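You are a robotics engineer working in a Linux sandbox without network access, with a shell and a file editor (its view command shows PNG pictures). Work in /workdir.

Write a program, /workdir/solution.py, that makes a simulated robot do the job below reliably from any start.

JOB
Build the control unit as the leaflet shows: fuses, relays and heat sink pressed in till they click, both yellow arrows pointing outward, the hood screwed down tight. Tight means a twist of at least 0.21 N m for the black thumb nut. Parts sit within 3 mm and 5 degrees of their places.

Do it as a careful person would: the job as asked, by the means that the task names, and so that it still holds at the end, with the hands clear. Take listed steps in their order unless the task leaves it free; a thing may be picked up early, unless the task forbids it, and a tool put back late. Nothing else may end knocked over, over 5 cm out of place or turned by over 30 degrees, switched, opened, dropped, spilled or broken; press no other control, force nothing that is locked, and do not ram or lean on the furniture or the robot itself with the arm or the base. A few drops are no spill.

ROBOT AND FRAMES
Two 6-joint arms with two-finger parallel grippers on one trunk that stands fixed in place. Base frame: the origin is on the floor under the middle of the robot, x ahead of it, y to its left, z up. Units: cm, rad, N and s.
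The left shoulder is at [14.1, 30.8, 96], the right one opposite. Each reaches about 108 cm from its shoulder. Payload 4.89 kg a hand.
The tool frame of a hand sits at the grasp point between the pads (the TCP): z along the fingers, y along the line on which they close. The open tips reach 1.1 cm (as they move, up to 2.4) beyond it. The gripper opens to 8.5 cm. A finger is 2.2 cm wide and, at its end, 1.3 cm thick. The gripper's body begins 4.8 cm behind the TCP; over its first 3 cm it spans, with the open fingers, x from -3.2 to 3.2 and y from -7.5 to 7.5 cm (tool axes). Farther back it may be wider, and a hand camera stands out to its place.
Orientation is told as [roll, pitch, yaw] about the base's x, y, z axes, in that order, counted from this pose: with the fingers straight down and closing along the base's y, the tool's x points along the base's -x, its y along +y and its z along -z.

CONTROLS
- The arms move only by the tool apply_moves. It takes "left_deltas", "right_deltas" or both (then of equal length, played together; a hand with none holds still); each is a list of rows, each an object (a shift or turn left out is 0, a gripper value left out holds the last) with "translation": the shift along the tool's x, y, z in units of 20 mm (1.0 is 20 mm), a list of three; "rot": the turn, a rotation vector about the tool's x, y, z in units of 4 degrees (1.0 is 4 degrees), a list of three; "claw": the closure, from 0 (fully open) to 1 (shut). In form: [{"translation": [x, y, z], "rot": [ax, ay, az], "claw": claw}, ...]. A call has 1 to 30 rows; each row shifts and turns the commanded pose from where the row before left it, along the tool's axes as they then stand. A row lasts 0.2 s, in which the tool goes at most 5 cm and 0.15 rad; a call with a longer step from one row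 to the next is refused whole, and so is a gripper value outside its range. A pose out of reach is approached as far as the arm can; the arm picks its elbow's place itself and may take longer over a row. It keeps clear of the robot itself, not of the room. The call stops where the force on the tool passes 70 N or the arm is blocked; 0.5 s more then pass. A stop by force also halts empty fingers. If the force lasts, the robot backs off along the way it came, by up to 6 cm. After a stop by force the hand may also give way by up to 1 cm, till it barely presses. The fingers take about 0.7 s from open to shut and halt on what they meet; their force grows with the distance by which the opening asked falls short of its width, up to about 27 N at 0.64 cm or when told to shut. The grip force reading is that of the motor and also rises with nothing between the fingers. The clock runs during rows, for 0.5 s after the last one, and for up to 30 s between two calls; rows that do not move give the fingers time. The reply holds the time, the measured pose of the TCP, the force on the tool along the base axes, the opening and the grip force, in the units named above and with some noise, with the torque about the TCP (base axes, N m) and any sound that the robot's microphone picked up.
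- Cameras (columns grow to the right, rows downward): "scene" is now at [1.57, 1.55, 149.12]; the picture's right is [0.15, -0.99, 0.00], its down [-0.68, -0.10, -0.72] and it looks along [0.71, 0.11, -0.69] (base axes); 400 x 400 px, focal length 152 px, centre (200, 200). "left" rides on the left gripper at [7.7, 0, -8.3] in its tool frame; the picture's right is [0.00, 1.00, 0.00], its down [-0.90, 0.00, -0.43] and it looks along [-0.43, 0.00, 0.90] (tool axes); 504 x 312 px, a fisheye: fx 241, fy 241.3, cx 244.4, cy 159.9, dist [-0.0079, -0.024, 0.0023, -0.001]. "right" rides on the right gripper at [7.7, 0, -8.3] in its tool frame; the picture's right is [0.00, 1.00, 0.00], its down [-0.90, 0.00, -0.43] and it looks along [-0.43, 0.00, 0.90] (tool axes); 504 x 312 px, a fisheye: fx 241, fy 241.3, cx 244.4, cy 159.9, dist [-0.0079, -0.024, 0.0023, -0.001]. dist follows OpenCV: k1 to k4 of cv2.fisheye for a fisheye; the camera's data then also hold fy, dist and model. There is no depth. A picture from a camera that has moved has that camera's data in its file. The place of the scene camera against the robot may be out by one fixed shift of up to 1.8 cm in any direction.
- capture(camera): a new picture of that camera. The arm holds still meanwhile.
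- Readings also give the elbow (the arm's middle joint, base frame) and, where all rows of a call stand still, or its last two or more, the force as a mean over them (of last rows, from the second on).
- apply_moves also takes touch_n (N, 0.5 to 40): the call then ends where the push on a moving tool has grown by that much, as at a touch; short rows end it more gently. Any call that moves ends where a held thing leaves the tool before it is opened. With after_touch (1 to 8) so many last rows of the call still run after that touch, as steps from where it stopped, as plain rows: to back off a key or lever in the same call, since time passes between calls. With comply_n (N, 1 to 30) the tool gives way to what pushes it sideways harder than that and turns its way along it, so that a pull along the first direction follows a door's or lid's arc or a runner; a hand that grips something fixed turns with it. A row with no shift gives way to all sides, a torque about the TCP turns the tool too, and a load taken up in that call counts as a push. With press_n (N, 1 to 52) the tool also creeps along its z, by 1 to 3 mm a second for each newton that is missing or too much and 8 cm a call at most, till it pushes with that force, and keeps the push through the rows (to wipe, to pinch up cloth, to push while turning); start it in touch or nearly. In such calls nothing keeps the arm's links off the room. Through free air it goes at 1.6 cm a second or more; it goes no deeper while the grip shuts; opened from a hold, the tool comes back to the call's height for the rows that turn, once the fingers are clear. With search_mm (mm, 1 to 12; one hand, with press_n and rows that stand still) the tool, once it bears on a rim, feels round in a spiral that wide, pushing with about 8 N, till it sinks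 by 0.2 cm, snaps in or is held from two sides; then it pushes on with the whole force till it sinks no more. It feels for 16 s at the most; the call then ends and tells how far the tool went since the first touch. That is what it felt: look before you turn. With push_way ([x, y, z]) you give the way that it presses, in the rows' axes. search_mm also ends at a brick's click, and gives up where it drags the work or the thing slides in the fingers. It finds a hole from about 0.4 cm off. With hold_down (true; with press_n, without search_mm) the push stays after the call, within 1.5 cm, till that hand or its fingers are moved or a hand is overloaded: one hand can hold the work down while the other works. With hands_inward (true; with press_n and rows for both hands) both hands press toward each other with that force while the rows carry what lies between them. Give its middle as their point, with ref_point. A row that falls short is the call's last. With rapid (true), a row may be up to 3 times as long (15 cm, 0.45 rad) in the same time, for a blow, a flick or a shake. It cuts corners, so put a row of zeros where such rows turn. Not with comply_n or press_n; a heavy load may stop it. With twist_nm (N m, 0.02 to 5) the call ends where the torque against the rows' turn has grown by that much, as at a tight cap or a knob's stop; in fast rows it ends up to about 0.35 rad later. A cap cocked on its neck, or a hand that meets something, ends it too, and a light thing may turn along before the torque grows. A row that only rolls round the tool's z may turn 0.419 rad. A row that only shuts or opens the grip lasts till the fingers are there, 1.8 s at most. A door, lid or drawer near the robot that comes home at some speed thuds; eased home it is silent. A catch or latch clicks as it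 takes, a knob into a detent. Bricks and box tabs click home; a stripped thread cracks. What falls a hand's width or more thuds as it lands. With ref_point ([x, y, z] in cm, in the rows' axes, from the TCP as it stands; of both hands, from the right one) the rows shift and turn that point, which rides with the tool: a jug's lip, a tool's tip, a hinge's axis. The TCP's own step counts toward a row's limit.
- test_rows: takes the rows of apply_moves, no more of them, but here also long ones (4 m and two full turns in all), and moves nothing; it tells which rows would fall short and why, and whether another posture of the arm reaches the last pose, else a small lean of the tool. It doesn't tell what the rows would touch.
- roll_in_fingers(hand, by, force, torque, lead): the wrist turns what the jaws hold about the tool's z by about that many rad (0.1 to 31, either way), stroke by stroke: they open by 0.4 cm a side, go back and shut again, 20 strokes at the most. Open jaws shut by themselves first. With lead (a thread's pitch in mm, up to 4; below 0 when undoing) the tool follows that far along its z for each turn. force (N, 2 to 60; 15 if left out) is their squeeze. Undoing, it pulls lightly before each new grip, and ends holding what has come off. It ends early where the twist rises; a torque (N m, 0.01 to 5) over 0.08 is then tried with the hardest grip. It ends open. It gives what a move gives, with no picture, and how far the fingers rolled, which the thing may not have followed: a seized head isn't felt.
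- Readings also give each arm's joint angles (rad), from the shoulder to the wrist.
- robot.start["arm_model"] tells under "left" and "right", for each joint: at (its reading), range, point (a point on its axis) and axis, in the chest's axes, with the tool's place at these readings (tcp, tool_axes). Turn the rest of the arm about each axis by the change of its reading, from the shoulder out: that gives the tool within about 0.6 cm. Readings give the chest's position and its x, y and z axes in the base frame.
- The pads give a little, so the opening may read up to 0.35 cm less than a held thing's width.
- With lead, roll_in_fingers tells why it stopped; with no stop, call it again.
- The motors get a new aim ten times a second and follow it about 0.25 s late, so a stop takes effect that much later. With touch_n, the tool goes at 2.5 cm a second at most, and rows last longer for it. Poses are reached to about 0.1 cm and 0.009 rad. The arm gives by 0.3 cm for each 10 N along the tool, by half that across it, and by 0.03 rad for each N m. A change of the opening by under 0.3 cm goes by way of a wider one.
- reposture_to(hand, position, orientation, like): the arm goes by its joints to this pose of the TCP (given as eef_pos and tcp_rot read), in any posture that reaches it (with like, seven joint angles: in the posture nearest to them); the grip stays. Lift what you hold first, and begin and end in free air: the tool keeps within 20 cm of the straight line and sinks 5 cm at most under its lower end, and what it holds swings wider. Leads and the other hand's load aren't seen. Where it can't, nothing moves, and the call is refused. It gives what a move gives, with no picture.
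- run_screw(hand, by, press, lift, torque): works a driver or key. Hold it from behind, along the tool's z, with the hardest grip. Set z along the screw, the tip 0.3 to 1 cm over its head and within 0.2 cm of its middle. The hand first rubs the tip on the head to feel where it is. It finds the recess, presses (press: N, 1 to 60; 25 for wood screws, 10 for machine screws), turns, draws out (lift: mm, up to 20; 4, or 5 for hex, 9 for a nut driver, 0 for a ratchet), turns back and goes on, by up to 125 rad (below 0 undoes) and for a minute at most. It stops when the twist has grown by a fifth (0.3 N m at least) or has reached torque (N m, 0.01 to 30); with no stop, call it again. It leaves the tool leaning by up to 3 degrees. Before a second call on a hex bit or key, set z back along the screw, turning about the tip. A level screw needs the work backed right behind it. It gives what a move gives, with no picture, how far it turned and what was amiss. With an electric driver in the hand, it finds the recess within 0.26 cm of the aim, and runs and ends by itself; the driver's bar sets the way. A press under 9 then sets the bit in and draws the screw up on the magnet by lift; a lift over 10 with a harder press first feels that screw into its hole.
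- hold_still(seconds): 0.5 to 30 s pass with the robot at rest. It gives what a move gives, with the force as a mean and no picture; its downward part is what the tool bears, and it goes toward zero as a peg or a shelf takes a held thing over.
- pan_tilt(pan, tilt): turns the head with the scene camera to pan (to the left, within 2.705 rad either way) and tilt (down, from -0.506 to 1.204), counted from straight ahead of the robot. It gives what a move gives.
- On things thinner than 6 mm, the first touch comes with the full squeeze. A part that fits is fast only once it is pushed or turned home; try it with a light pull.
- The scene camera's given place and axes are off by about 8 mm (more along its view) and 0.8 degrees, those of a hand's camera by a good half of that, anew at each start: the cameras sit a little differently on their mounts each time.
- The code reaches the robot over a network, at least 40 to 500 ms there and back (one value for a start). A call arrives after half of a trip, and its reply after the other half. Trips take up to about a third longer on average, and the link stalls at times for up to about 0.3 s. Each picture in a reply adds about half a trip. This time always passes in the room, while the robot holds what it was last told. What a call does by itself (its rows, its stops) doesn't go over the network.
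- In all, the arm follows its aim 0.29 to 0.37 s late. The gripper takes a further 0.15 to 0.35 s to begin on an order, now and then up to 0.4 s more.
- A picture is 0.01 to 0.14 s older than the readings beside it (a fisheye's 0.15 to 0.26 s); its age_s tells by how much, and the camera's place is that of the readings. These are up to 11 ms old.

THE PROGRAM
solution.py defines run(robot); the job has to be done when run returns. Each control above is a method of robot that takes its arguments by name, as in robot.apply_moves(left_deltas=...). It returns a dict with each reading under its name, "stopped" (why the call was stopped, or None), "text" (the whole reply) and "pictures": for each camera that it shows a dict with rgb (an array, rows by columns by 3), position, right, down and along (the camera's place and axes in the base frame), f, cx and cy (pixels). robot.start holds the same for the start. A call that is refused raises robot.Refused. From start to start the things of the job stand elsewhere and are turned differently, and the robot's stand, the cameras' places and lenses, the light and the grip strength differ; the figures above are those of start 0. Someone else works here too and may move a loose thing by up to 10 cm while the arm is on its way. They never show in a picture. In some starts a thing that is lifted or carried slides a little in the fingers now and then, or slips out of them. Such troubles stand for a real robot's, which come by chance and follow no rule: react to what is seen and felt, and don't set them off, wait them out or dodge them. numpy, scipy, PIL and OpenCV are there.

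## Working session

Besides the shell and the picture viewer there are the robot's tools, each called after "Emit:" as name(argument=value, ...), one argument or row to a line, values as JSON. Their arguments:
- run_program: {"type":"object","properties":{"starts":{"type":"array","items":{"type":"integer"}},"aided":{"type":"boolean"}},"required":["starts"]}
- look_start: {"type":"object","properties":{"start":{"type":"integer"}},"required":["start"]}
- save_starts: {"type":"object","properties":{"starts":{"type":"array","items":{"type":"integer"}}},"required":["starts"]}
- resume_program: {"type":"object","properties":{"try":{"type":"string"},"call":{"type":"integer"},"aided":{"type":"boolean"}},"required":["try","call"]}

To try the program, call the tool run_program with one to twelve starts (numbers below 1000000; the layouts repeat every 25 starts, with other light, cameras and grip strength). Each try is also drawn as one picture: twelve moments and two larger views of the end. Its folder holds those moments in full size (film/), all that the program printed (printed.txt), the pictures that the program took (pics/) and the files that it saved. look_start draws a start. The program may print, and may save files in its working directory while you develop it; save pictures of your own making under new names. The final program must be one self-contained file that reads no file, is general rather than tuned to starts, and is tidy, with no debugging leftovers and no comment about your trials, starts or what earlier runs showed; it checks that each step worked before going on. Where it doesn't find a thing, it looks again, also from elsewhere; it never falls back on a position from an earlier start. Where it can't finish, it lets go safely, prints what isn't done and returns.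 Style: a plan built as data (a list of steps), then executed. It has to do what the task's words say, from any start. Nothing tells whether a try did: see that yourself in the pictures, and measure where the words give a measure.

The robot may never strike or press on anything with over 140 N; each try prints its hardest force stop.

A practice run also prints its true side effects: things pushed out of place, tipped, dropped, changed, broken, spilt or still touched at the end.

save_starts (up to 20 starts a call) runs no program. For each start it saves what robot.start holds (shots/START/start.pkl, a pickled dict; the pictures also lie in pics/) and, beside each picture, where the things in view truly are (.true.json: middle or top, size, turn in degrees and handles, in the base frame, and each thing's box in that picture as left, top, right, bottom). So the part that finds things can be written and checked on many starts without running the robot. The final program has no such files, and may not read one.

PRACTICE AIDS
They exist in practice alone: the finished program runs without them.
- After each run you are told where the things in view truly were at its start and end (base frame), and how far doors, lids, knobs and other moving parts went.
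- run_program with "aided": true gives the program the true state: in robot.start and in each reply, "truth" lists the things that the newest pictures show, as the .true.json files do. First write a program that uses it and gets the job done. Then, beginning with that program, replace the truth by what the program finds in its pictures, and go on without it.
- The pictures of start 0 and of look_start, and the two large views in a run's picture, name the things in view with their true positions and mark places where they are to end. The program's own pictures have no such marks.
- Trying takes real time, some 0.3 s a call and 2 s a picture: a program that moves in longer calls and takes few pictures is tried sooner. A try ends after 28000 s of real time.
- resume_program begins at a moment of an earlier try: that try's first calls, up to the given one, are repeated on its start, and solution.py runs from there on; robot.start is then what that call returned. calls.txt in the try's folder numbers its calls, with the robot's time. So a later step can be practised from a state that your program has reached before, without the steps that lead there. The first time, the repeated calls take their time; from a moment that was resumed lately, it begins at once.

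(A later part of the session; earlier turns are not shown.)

View /tmp/a.png

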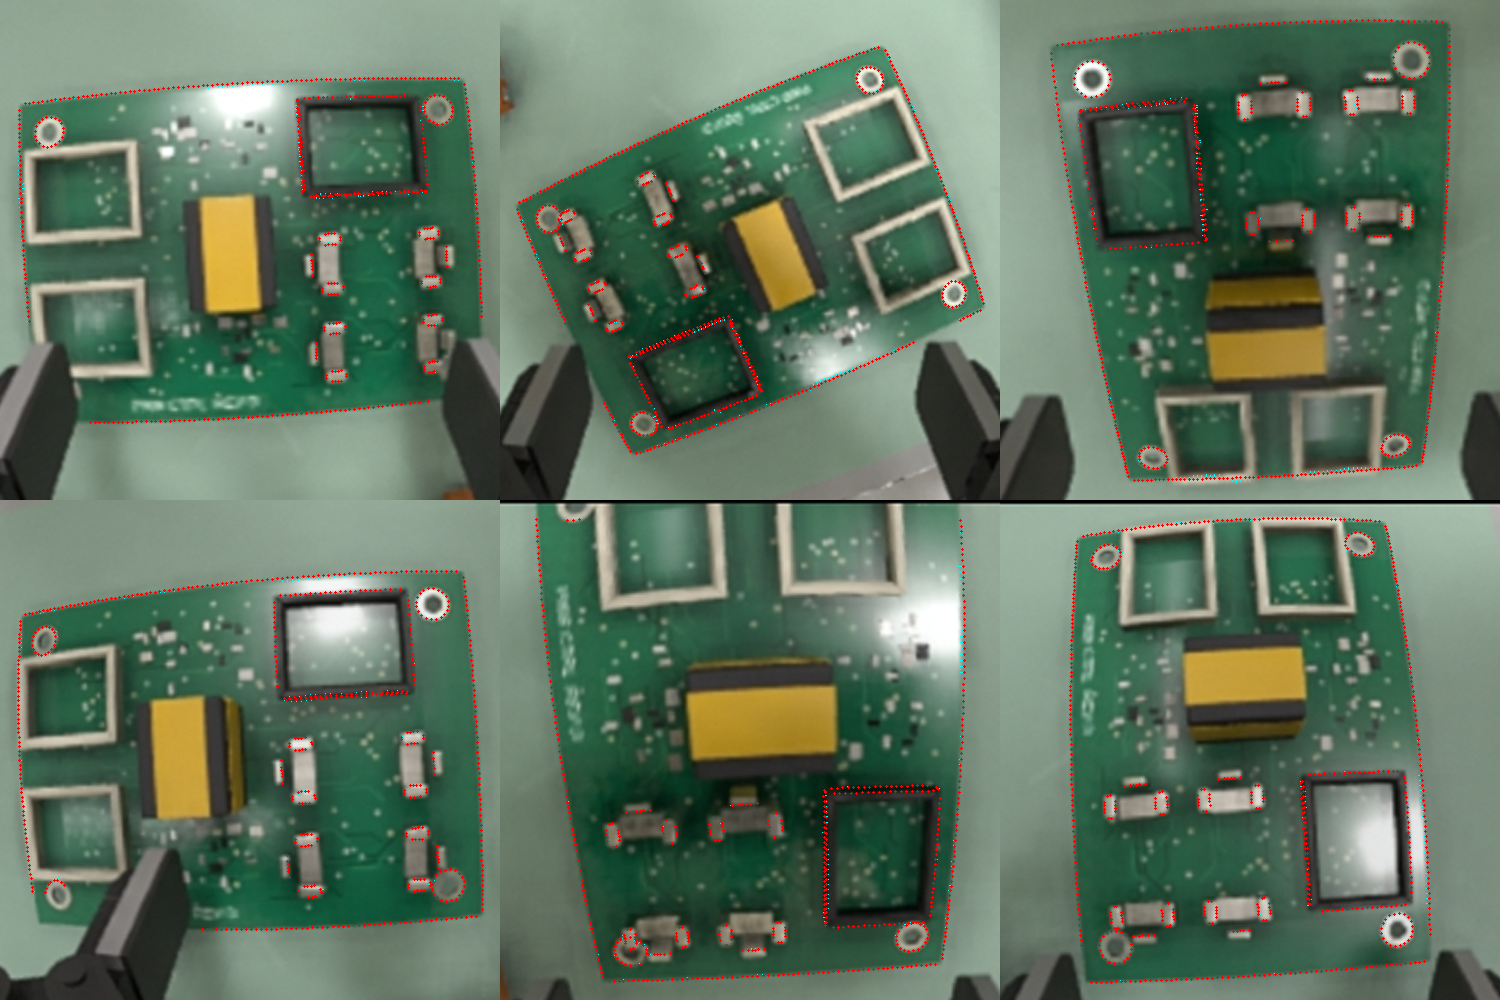

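View /tmp/d.png

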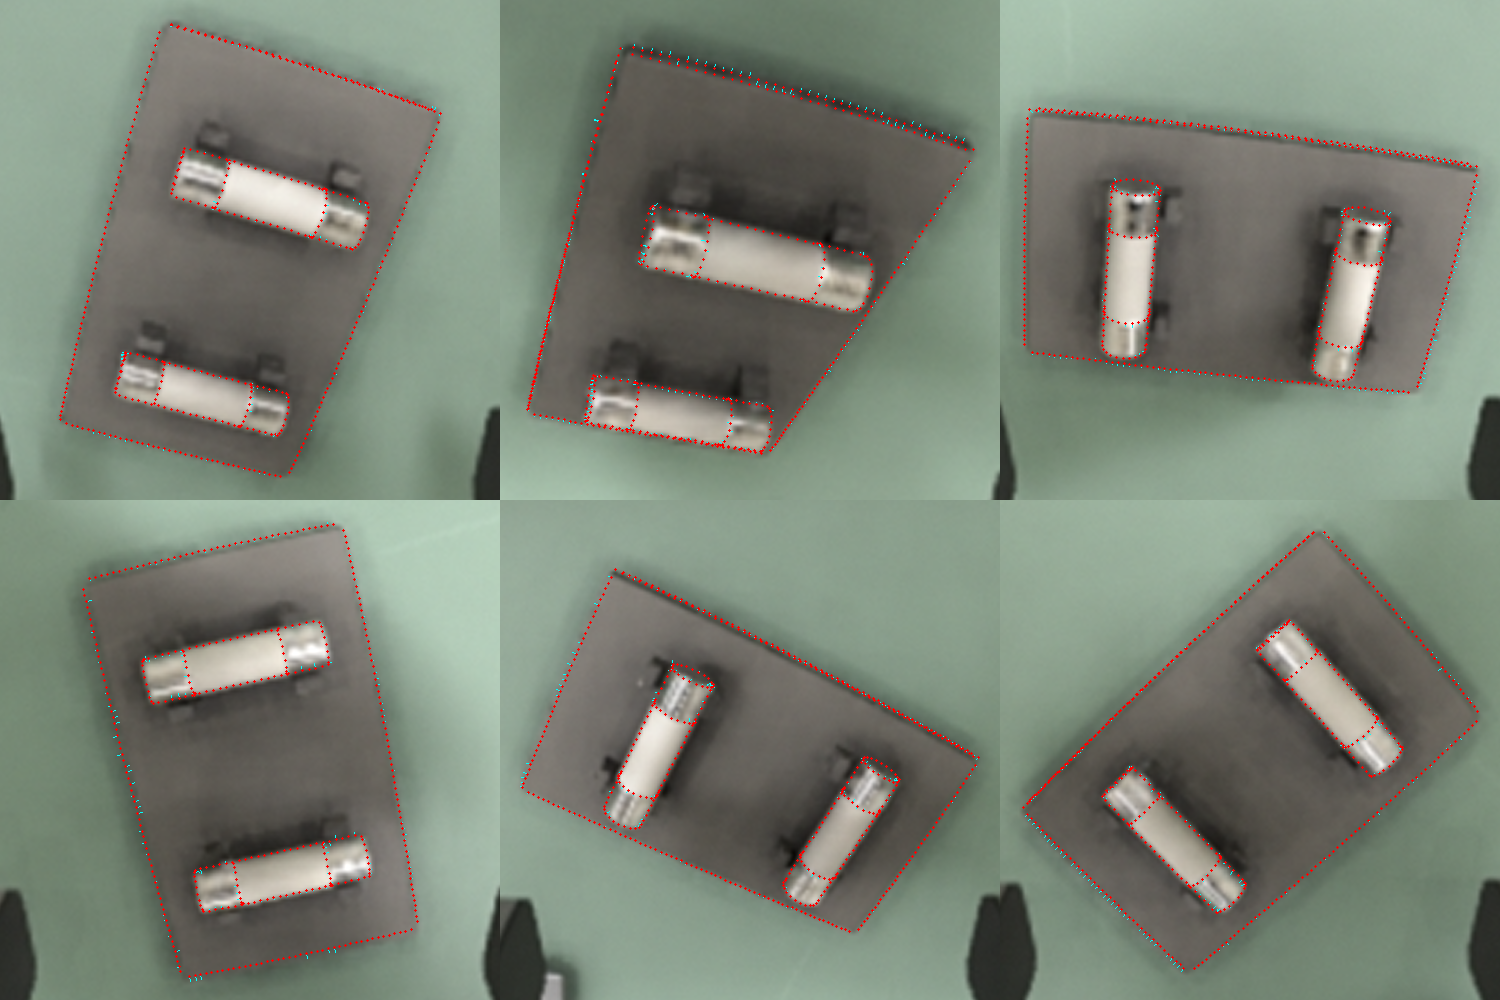

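```bash
cd /workdir && ls -la . src runs && cat lib1.py && cat src/a_geom.py
```

```text
.:
total 80
drwxr-xr-x  7 agent agent 4096 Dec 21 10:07 .
drwxr-xr-x 22 root  root  4096 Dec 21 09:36 ..
-rw-r--r--  1 agent agent 1759 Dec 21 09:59 ba0.py
-rw-r--r--  1 agent agent 7521 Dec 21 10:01 eng0.py
-rw-r--r--  1 agent agent 2704 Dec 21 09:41 lib0.py
-rw-r--r--  1 agent agent 3814 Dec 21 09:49 lib1.py
-rw-r--r--  1 agent agent  912 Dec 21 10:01 m1.py
-rw-r--r--  1 agent agent 1792 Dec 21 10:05 m2.py
-rw-r--r--  1 agent agent 2936 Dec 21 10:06 m3.py
-rw-r--r--  1 agent agent 1649 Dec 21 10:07 m4.py
-rw-r--r--  1 agent agent  455 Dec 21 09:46 mont.py
drwxr-xr-x  2 agent agent 4096 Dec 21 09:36 pics
drwxr-xr-x  8 agent agent 4096 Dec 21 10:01 runs
drwxr-xr-x 27 agent agent 4096 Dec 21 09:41 shots
-rw-r--r--  1 agent agent 5065 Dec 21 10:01 solution.py
drwxr-xr-x  2 agent agent 4096 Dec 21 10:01 src
drwxr-xr-x  3 agent agent 4096 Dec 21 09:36 start0
-rw-r--r--  1 agent agent  443 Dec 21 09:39 tab.py

runs:
total 32
drwxr-xr-x 8 agent agent 4096 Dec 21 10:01 .
drwxr-xr-x 7 agent agent 4096 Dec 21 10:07 ..
drwxr-xr-x 3 agent agent 4096 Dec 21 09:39 002_start1
drwxr-xr-x 4 agent agent 4096 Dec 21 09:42 004_start1
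drwxr-xr-x 4 agent agent 4096 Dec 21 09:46 005_start1
drwxr-xr-x 4 agent agent 4096 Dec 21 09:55 006_start6
drwxr-xr-x 4 agent agent 4096 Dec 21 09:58 007_start1
drwxr-xr-x 4 agent agent 4096 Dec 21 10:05 008_start6

src:
total 12
drwxr-xr-x 2 agent agent 4096 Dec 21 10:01 .
drwxr-xr-x 7 agent agent 4096 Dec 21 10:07 ..
-rw-r--r-- 1 agent agent 1755 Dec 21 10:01 a_geom.py
import numpy as np, cv2, pickle
from scipy.spatial.transform import Rotation as Rot
R0=np.diag([-1.,1.,-1.])
def rpy2R(r): return Rot.from_euler('xyz',r).as_matrix()@R0
def R2rpy(R): return Rot.from_matrix(R@R0).as_euler('xyz')
def ray(p,uv):
    uv=np.atleast_2d(np.asarray(uv,float))
    if 'dist' in p:
        x=(uv[:,0]-p['cx'])/p['f']; y=(uv[:,1]-p['cy'])/p['fy']
        rd=np.hypot(x,y); th=rd.copy(); k=p['dist']
        for _ in range(8):
            t2=th*th
            th=rd/(1+t2*(k[0]+t2*(k[1]+t2*(k[2]+t2*k[3]))))
        s=np.sin(th)/np.maximum(rd,1e-9)
        d=np.c_[x*s,y*s,np.cos(th)]
    else:
        d=np.c_[(uv[:,0]-p['cx'])/p['f'],(uv[:,1]-p['cy'])/p['f'],np.ones(len(uv))]
        d/=np.linalg.norm(d,axis=1)[:,None]
    return d@np.array([p['right'],p['down'],p['along']])
def onz(p,uv,z):
    d=ray(p,uv); o=np.asarray(p['position'])
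    return o+d*((z-o[2])/d[:,2])[:,None]
def proj(p,P):
    P=np.asarray(P,float)
    q=(P-np.asarray(p['position']))@np.array([p['right'],p['down'],p['along']]).T
    if 'dist' in p:
        r=np.hypot(q[...,0],q[...,1]); th=np.arctan2(r,q[...,2]); t2=th*th; k=p['dist']
        s=th*(1+t2*(k[0]+t2*(k[1]+t2*(k[2]+t2*k[3]))))/np.maximum(r,1e-9)
        return np.stack([p['cx']+p['f']*q[...,0]*s,p['cy']+p['fy']*q[...,1]*s],-1)
    return np.stack([p['cx']+p['f']*q[...,0]/q[...,2],p['cy']+p['f']*q[...,1]/q[...,2]],-1)

CAMP=np.array([7.7,0,-8.3]); CAMZ=np.array([-0.431,0,0.9024])
def rotv(v): return Rot.from_rotvec(v).as_matrix()
def orient(yaw,lean=(0,0)):
    return rotv([lean[1],-lean[0],0])@rotv([0,0,yaw])@R0
def split(R):
    z=R[:,2]; a=np.arccos(np.clip(-z[2],-1,1)); h=np.hypot(z[0],z[1])
    lean=z[:2]*(a/h if h>1e-9 else 1)
    M=rotv([lean[1],-lean[0],0]).T@R@R0
    return np.arctan2(M[1,0],M[0,0]),lean
def wrap(a): return (a+np.pi)%(2*np.pi)-np.pi
class Arm:
    def __init__(s,robot):
        s.r=robot; s.last=robot.start; s.log=[]
    def pose(s,h): return np.array(s.last[h+'_eef_pos'],float),rpy2R(s.last[h+'_tcp_rot'])
    def azim(s,h,p):
        b=np.array([6,42 if h=='left' else -42]); d=p[:2]-b
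        return np.arctan2(d[1],d[0])+(1 if h=='left' else -1)*np.arcsin(13.3/np.linalg.norm(d))
    def rows(s,h,p,R,step=4.,ang=0.13,claw=None):
        p0,Ra=s.pose(h); p=np.asarray(p,float)
        y0,l0=split(Ra); y1,l1=split(R)
        a0=s.azim(h,p0); a1=s.azim(h,p)
        y0=a0+wrap(y0-a0); y1=a1+wrap(y1-a1)
        n=max(1,int(np.ceil(max(np.linalg.norm(p-p0)/step,np.hypot(y1-y0,np.linalg.norm(l1-l0))/ang))))
        out=[];Ri=Ra
        for i in range(n):
            f=(i+1)/n
            Rn=orient(y0+(y1-y0)*f,l0+(l1-l0)*f)
            row={'translation':list(map(float,Ri.T@(p-p0)/n/2)),'rot':list(map(float,np.degrees(Rot.from_matrix(Ri.T@Rn).as_rotvec())/4))}
            if claw is not None: row['claw']=claw
            out.append(row); Ri=Rn
        return out
    def play(s,h,rows,**kw):
        for i in range(0,len(rows),30):
            s.last=s.r.apply_moves(**{h+'_deltas':rows[i:i+30]},**kw)
            if s.last['stopped']: print('stopped',s.last['stopped']); break
        for k,v in s.last.items():
            if 'reach' in k: print(k,v)
        return s.last
    def go(s,h,p,R,step=4.,ang=0.13,claw=None,rest=0,**kw):
        return s.play(h,s.rows(h,p,R,step,ang,claw)+[{}]*rest,**kw)
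    def grip(s,h,w):
        return s.play(h,[{'claw':float(np.clip(1-w/8.5,0,1))},{},{}])
    def cap(s,h,tag=''):
        r=s.r.capture(camera=h)
        p=r['pictures'][h]
        s.log.append(dict(tag=tag,hand=h,pic=p,truth=r.get('truth'),last={k:v for k,v in s.last.items() if k!='pictures'}))
        return p
    def save(s): pickle.dump(s.log,open('log.pkl','wb'))
def view(P,dist,yaw,pitch):
    R=rpy2R([0,np.radians(pitch),np.radians(yaw)])
    return np.asarray(P)-R@CAMZ*dist-R@CAMP,R
import cv2
import numpy as np
from scipy.spatial.transform import Rotation

# ---------------------------------------------------------------- geometry

DOWN = np.diag([-1.0, 1.0, -1.0])        # the tool's axes with the fingers straight down


def turn(vector):
    """The rotation matrix of a rotation vector."""
    return cv2.Rodrigues(np.asarray(vector, float))[0]


def frame(position=(0, 0, 0), rotation=None):
    T = np.eye(4)
    T[:3, 3] = position
    if rotation is not None:
        T[:3, :3] = rotation
    return T


def flat(x, y, z, yaw=0.0):
    """The frame of something that stands upright."""
    return frame((x, y, z), turn((0, 0, yaw)))


def nudge(six):
    return frame(six[:3], turn(six[3:6]))


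def inv(T):
    return frame(-T[:3, :3].T @ T[:3, 3], T[:3, :3].T)


def put(T, points):
    return np.asarray(points, float) @ T[:3, :3].T + T[:3, 3]


def wrap(angle, period=2 * np.pi):
    return (angle + period / 2) % period - period / 2


def heading(T):
    return float(np.arctan2(T[1, 0], T[0, 0]))


def unit(angle):
    return np.array([np.cos(angle), np.sin(angle)])


def hand_axes(yaw, lean=(0.0, 0.0)):
    """Tool axes for a turn about the vertical and a lean of the fingers toward (x, y), in rad."""
    return turn((lean[1], -lean[0], 0)) @ turn((0, 0, yaw)) @ DOWN


def yaw_and_lean(R):
    along = R[:3, 2]
    level = np.hypot(along[0], along[1])
    lean = along[:2] * (np.arctan2(level, -along[2]) / level if level > 1e-9 else 1.0)
    return heading(turn((lean[1], -lean[0], 0)).T @ R[:3, :3] @ DOWN), lean


def pose_error(T, goal):
    """Shift and rotation vector (base axes) that take T to goal."""
    return np.r_[goal[:3, 3] - T[:3, 3], Rotation.from_matrix(goal[:3, :3] @ T[:3, :3].T).as_rotvec()]
```

```bash
cd /workdir && cat eng0.py && cat m3.py && cat tab.py
```

```text
exec(open('/workdir/src/a_geom.py').read())
import pickle
class Shape:
    def __init__(s,gap=0.25,counts=None):
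        s.gap=gap; s.P=[]; s.T=[]; s.solids=[]; s.tubes=[]; s.counts=counts; s.made=[]; s.id=[]
    def _n(s,length):
        n=s.counts[len(s.made)] if s.counts else max(1,int(round(length/s.gap)))
        s.made.append(n); s.id+= [len(s.made)]*n; return n
    def line(s,a,b,trim=0.12):
        a=np.array(a,float); b=np.array(b,float); L=np.linalg.norm(b-a); t=(b-a)/L
        trim=min(trim,L/4)
        n=s._n(L); f=trim+(np.arange(n)+.5)/n*(L-2*trim)
        s.P.append(a+f[:,None]*t); s.T.append(np.tile(t,(n,1))); return s
    def outline(s,pts,z):
        for a,b in zip(pts,list(pts[1:])+[pts[0]]): s.line((*a,z),(*b,z))
        return s
    def rect(s,x,y,sx,sy,z):
        return s.outline([(x-sx/2,y-sy/2),(x+sx/2,y-sy/2),(x+sx/2,y+sy/2),(x-sx/2,y+sy/2)],z)
    def circle(s,c,r,axis=2):
        n=s._n(max(2*np.pi*r,10*s.gap)); a=(np.arange(n)+.5)/n*2*np.pi
        u,v=np.eye(3)[(axis+1)%3],np.eye(3)[(axis+2)%3]
        s.P.append(np.array(c)+r*(np.cos(a)[:,None]*u+np.sin(a)[:,None]*v)); s.T.append(-np.sin(a)[:,None]*u+np.cos(a)[:,None]*v); return s
    def block(s,x,y,sx,sy,z0,z1):
        s.solids.append((np.r_[np.eye(3),-np.eye(3)],np.array([x+sx/2,y+sy/2,z1,sx/2-x,sy/2-y,-z0]))); return s
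    def box(s,x,y,sx,sy,z0,z1,foot=True):
        s.block(x,y,sx,sy,z0,z1).rect(x,y,sx,sy,z1)
        if foot: s.rect(x,y,sx,sy,z0)
        for i in (-.5,.5):
            for j in (-.5,.5): s.line((x+i*sx,y+j*sy,z0),(x+i*sx,y+j*sy,z1))
        return s
    def rod(s,c,r,length,axis=2,ends=(1,1),sides=True):
        c=np.array(c,float); w=np.eye(3)[axis]; u,v=np.eye(3)[(axis+1)%3],np.eye(3)[(axis+2)%3]
        a=np.arange(16)/16*2*np.pi; N=np.r_[np.cos(a)[:,None]*u+np.sin(a)[:,None]*v,[w,-w]]
        s.solids.append((N,N@c+np.r_[[r*.98]*16,length,0]))
        if ends[0]: s.circle(c,r,axis)
        if ends[1]: s.circle(c+w*length,r,axis)
        if sides:
            n=s.counts[len(s.made)] if s.counts else max(1,int(round(length/s.gap))); s.made.append(n)
            s.tubes.append((c,w,r,length,n))
        return s
    def edges(s,eye):
        P=list(s.P); T=list(s.T)
        for c,w,r,L,n in s.tubes:
            d=eye-c; d=d-w*(d@w); D=max(np.linalg.norm(d),r*1.01); d/=D; k=r/D
            f=(np.arange(n)+.75)/(n+.5)*L
            for sg in (-1,1):
                P.append(c+r*(k*d+sg*np.sqrt(1-k*k)*np.cross(w,d))+f[:,None]*w); T.append(np.tile(w,(n,1)))
        return np.vstack(P),np.vstack(T)
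def hidden(P,eye,solids,grow=-0.01):
    out=np.zeros(len(P),bool); D=eye-P
    for N,b in solids:
        gap=b+grow-P@N.T; rate=D@N.T
        with np.errstate(divide='ignore',invalid='ignore'): t=gap/rate
        enter=np.where(rate<0,t,0).max(1); leave=np.where(rate>0,t,np.where((rate==0)&(gap<0),-1,1)).min(1)
        out|=np.maximum(enter,0)<np.minimum(leave,1)
    return out
def tip(w): return 1.1+np.sqrt(5.75**2-(3.7-(8.54-w)/2)**2)-4.4
def fingers(w):
    s=Shape(); t=tip(w)
    for sg in (-1,1):
        s.block(0,sg*(w/2+.5),2.2,1.,t-4,t); s.block(0,sg*(w/2+1.3),1.8,1.2,t-4,t-0.9); s.block(0,sg*(w/2+2.2),3.9,4.4,t-8,t-3.6)
    return s.solids
MOUNT=frame((7.69,0,-8.3),np.array([[0,1,0],[-.9027,0,-.4303],[-.4303,0,.9027]]).T)
def pixels(p,q,k=(0,0,0)):
    r=np.hypot(q[...,0],q[...,1]); th=np.arctan2(r,q[...,2]); t2=th*th; d=p['dist']
    s=th*(1+t2*(d[0]+t2*(d[1]+t2*(d[2]+t2*d[3]))))/np.maximum(r,1e-9)*(1+k[0])
    return np.stack([p['cx']+k[1]+p['f']*q[...,0]*s,p['cy']+k[2]+p['fy']*q[...,1]*s],-1)
def given(p):
    R=np.array([p['right'],p['down'],p['along']]).T; U,_,V=np.linalg.svd(R)
    return frame(p['position'],U@V)
def measure(img,uv,n,reach):
    st=np.arange(-reach-1,reach+1.01,0.5); t=n[:,::-1]*[1,-1]
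    S=0
    for o in (-1,0,1):
        m=(uv[:,None]+n[:,None]*st[None,:,None]+t[:,None]*o*.7).astype(np.float32)
        S=S+cv2.remap(img,m[...,0],m[...,1],cv2.INTER_CUBIC)/3
    g=np.linalg.norm(S[:,2:]-S[:,:-2],axis=2); st=st[1:-1]
    a,b,c=g[:,:-2],g[:,1:-1],g[:,2:]
    sc=np.where((b>=a)&(b>c),b*np.exp(-.5*(st[1:-1]/(reach*.6))**2),0)
    i=sc.argmax(1); r=np.arange(len(uv)); a,b,c=a[r,i],b[r,i],c[r,i]
    off=st[1:-1][i]+0.25*(a-c)/np.minimum(a-2*b+c,-1e-6)
    return off,np.where(sc[r,i]>0,b,0)
def solve(views,build,x0,sig,reaches=(6,4,3,2,2,1.5),verbose=True):
    """views: dicts with pic,width; build(x,view,counts)->(shape,T_cam_obj,T_cam_tool,k)"""
    x=np.array(x0,float); sig=np.array(sig,float); free=np.flatnonzero(sig>0)
    for reach in reaches:
        obs=[]
        for v in views:
            sh,T,Tt,k=build(x,v,None); eye=inv(T)[:3,3]; P,Tn=sh.edges(eye); q=put(T,P)
            uv=pixels(v['pic'],q,k); t=pixels(v['pic'],put(T,P+.01*Tn),k)-uv; ln=np.linalg.norm(t,axis=1); t/=ln[:,None]+1e-12; n=t[:,::-1]*[1,-1]
            ok=~hidden(P,eye,sh.solids)&~hidden(put(inv(Tt),q),inv(Tt)[:3,3],fingers(v['width']),0.2)&(uv[:,0]>25)&(uv[:,0]<470)&(uv[:,1]>6)&(uv[:,1]<305)&(ln>0.03)
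            img=v.setdefault('img',cv2.GaussianBlur(v['pic']['rgb'].astype(np.float32),(0,0),0.6))
            off,g=measure(img,uv[ok],n[ok],reach)
            obs.append((ok,uv[ok]+n[ok]*off[:,None],n[ok],np.clip((g-3)/15,0,1),sh.made))
            v['uv']=uv[ok]; v['m']=obs[-1][1]; v['w']=obs[-1][3]
        def res(x):
            out=[]
            for v,(ok,m,n,w,cn) in zip(views,obs):
                sh,T,Tt,k=build(x,v,cn); P,_=sh.edges(inv(T)[:3,3])
                out.append(((pixels(v['pic'],put(T,P[ok]),k)-m)*n).sum(1))
            return np.concatenate(out)
        r=res(x); W=np.concatenate([o[3] for o in obs])
        J=np.stack([(res(x+np.eye(len(x))[i]*1e-4)-r)/1e-4 for i in free],1)
        d=np.zeros(len(free))
        for it in range(12):
            e=r+J@d; w=W/(1+(e/max(0.3,reach/6))**2)**1.5/0.3**2
            H=J.T@(J*w[:,None])+np.diag(sig[free]**-2)
            d=-np.linalg.solve(H,J.T@(w*r)+(x-x0)[free]/sig[free]**2)
        x[free]+=d
        if verbose: print('reach',reach,'n',len(r),'median',np.median(np.abs(e[W>.5])).round(3),'inl',np.mean((np.abs(e)<.5)&(W>.3)).round(2))
    sd=np.zeros(len(x)); sd[free]=np.sqrt(np.diag(np.linalg.inv(H)))
    return x,sd
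def overlay(views,out,f=4,cols=3,size=None):
    ims=[]
    for v in views:
        uv=v['uv']; c=(uv.min(0)+uv.max(0))/2; h=size or (np.ptp(uv,axis=0).max()/2+8)
        S=500; f=S/(2*h); M=np.array([[f,0,S/2-f*c[0]],[0,f,S/2-f*c[1]]])
        im=cv2.warpAffine(v['pic']['rgb'],M,(S,S),flags=cv2.INTER_CUBIC)
        for a,b,w in zip(uv@M[:,:2].T+M[:,2],v['m']@M[:,:2].T+M[:,2],v['w']):
            if w>.2: cv2.line(im,tuple(map(int,np.round(a))),tuple(map(int,np.round(b))),(0,255,255))
            cv2.circle(im,tuple(map(int,np.round(a))),1,(255,0,0),-1)
        ims.append(im)
    while len(ims)%cols: ims.append(ims[0]*0)
    cv2.imwrite(out,np.vstack([np.hstack(ims[i:i+cols]) for i in range(0,len(ims),cols)])[...,::-1])
class Par:
    def __init__(s): s.n=[];s.v=[];s.s=[]
    def add(s,n,v,sig): s.n.append(n);s.v.append(v);s.s.append(sig)
    def many(s,sig,**kw):
        for k,v in kw.items(): s.add(k,v,sig)
    def d(s,x): return dict(zip(s.n,x))
    def show(s,x,sd): print('  '.join('%s=%.3f(%.3f)'%(n,v,e) if abs(v)>.05 else '%s=%.4f(%.4f)'%(n,v,e) for n,v,e in zip(s.n,x,sd)))
def load(run,*tags):
    return [dict(pic=l['pic'],tag=l['tag'],hand=l['hand'],width=l['last'][l['hand']+'_gripper_width'],G=given(l['pic']),last=l['last']) for l in pickle.load(open(run+'/log.pkl','rb')) if l['tag'] in tags]
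from eng0 import *
import sys
CAL=np.array([-0.284,-0.0256,-0.610,-0.0103,0.0031,0.0057])
def go(V,pose,dims,shape,reach=(5,4,3,2,2,1.5,1.5),cal=CAL,calsig=0,out=None,sel=None):
    p=Par(); p.many(calsig,cx=cal[0],cy=cal[1],cz=cal[2]); p.many(calsig/70,ra=cal[3],rb=cal[4],rc=cal[5])
    p.many(.2,x=pose[0],y=pose[1]); p.add('yaw',np.radians(pose[2]),.03); p.many(.15,**dims)
    def build(x,v,cn):
        d=p.d(x); s=Shape(.15,cn); shape(s,d)
        C=v['G']@nudge(x[:6])
        return s,inv(C)@flat(d['x'],d['y'],74,d['yaw']),inv(C)@v['G']@inv(MOUNT),(0,0,0)
    x,sd=solve(V,build,p.v,p.s,reach,False); print('  '.join('%s=%.3f'%(n,v) for n,v in zip(p.n,x)))
    if out: overlay([V[i] for i in sel] if sel else V[:6],out)
R6='runs/006_start6';R8='runs/008_start6'
def board(s,d):
    h=d['h']
    s.block(0,0,d['L'],d['W'],0,h).rect(0,0,d['L'],d['W'],h)
    for i in (-1,1):
        for j in (-1,1): s.circle((i*d['hx'],j*d['hy'],h),d['ro']); s.circle((i*d['hx'],j*d['hy'],h),d['ri'])
        s.rect(d['rx'],i*d['ry'],d['rl'],d['rw'],d['rh']).rect(d['rx'],i*d['ry'],d['rl']-2*d['rt'],d['rw']-2*d['rt'],d['rh'])
    s.box(d['kx'],d['ky'],d['kl'],d['kw'],h,d['kh'],foot=False)
    s.block(d['tx'],0,d['tl'],d['tw'],h,d['th']).rect(d['tx'],0,d['tl'],d['tw'],d['th'])
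    for i in (-1,1): s.line((d['tx']+i*d['yl']/2,-1.3,d['th']),(d['tx']+i*d['yl']/2,1.3,d['th']))
if __name__=='__main__':
    go(load(R6,'board')+load(R8,'clip'),(70.1,45,93),dict(L=14,W=10,h=.16,hx=6,hy=4,ro=.45,ri=.25,rx=-4.7,ry=2,rl=3.45,rw=2.75,rh=.9,rt=.3,kx=3.5,ky=2.8,kl=3.65,kw=2.85,kh=.7,tx=-.6,tl=2.2,tw=2.8,th=2.76,yl=1.3),board,out='/tmp/a.png')
    go(load(R6,'relay'),(79.4,52.3,2),dict(l=2.8,w=2.1,h=2.5),lambda s,d:s.box(0,0,d['l'],d['w'],0,d['h']))
    go(load(R6,'fan'),(86,12.5,-124),dict(l=1.5,w=5,h=5,a=-.5,b=.65,c=.7),lambda s,d:s.box(0,0,d['l'],d['w'],0,d['h']).outline([(d['a'],-d['c']),(d['b'],0),(d['a'],d['c'])],d['h']),out='/tmp/b.png')
    go(load(R6,'spacer'),(63,24.9,0),dict(r=.6,h=1.2,ri=.25),lambda s,d:s.rod((0,0,0),d['r'],d['h']).circle((0,0,d['h']),d['ri']))
    go(load(R6,'nut')+load(R8,'nut'),(75.1,-5.6,0),dict(r=1.4,h=1.9,h0=.7,r0=.8,ri=.3),lambda s,d:s.rod((0,0,d['h0']),d['r'],d['h']-d['h0']).rod((0,0,0),d['r0'],d['h0'],ends=(1,0)).circle((0,0,d['h']),d['ri']),out='/tmp/c.png')
    def fuse(s,d):
        s.box(0,0,d['pl'],d['pw'],0,d['ph'])
        for i in (-1,1):
            s.rod((-d['l']/2,i*d['s'],d['z']),d['r'],d['l'],axis=0)
            for j in (-1,1): s.circle((j*d['c'],i*d['s'],d['z']),d['r']+.02,0)
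    go(load(R6,'fuse'),(85.25,39.45,-108),dict(pl=5.6,pw=9.2,ph=.3,l=3.8,s=2.4,z=1.3,r=.5,c=1),fuse,reach=(8,6,5,4,3,2,2,1.5),out='/tmp/d.png')
    def sink(s,d):
        s.block(0,0,d['l'],d['w'],0,d['h'])
        for i in range(8): s.rect((i-3.5)/7*(d['l']-d['t']),0,d['t'],d['w'],d['h'])
    go(load(R6,'sink'),(73.4,58.8,-34),dict(l=3,w=2.2,h=2.5,t=.14),sink,reach=(2,2,2,1.5,1.5),out='/tmp/e.png')
import json,glob,sys,pickle,os
for s in sorted(int(x) for x in os.listdir('shots')):
    t=json.load(open(f'shots/{s}/pics/000_scene.true.json'))['things']
    d=pickle.load(open(f'shots/{s}/start.pkl','rb'))
    print('==',s,d['left_eef_pos'],d['right_eef_pos'],d['chest position'],d['head pan, tilt'],len(t))
    print('  '+'; '.join(f"{x['name'].split()[-1]} {x['centre'][0]},{x['centre'][1]},{x['centre'][2]} y{x['yaw']:.0f}" for x in t))
```

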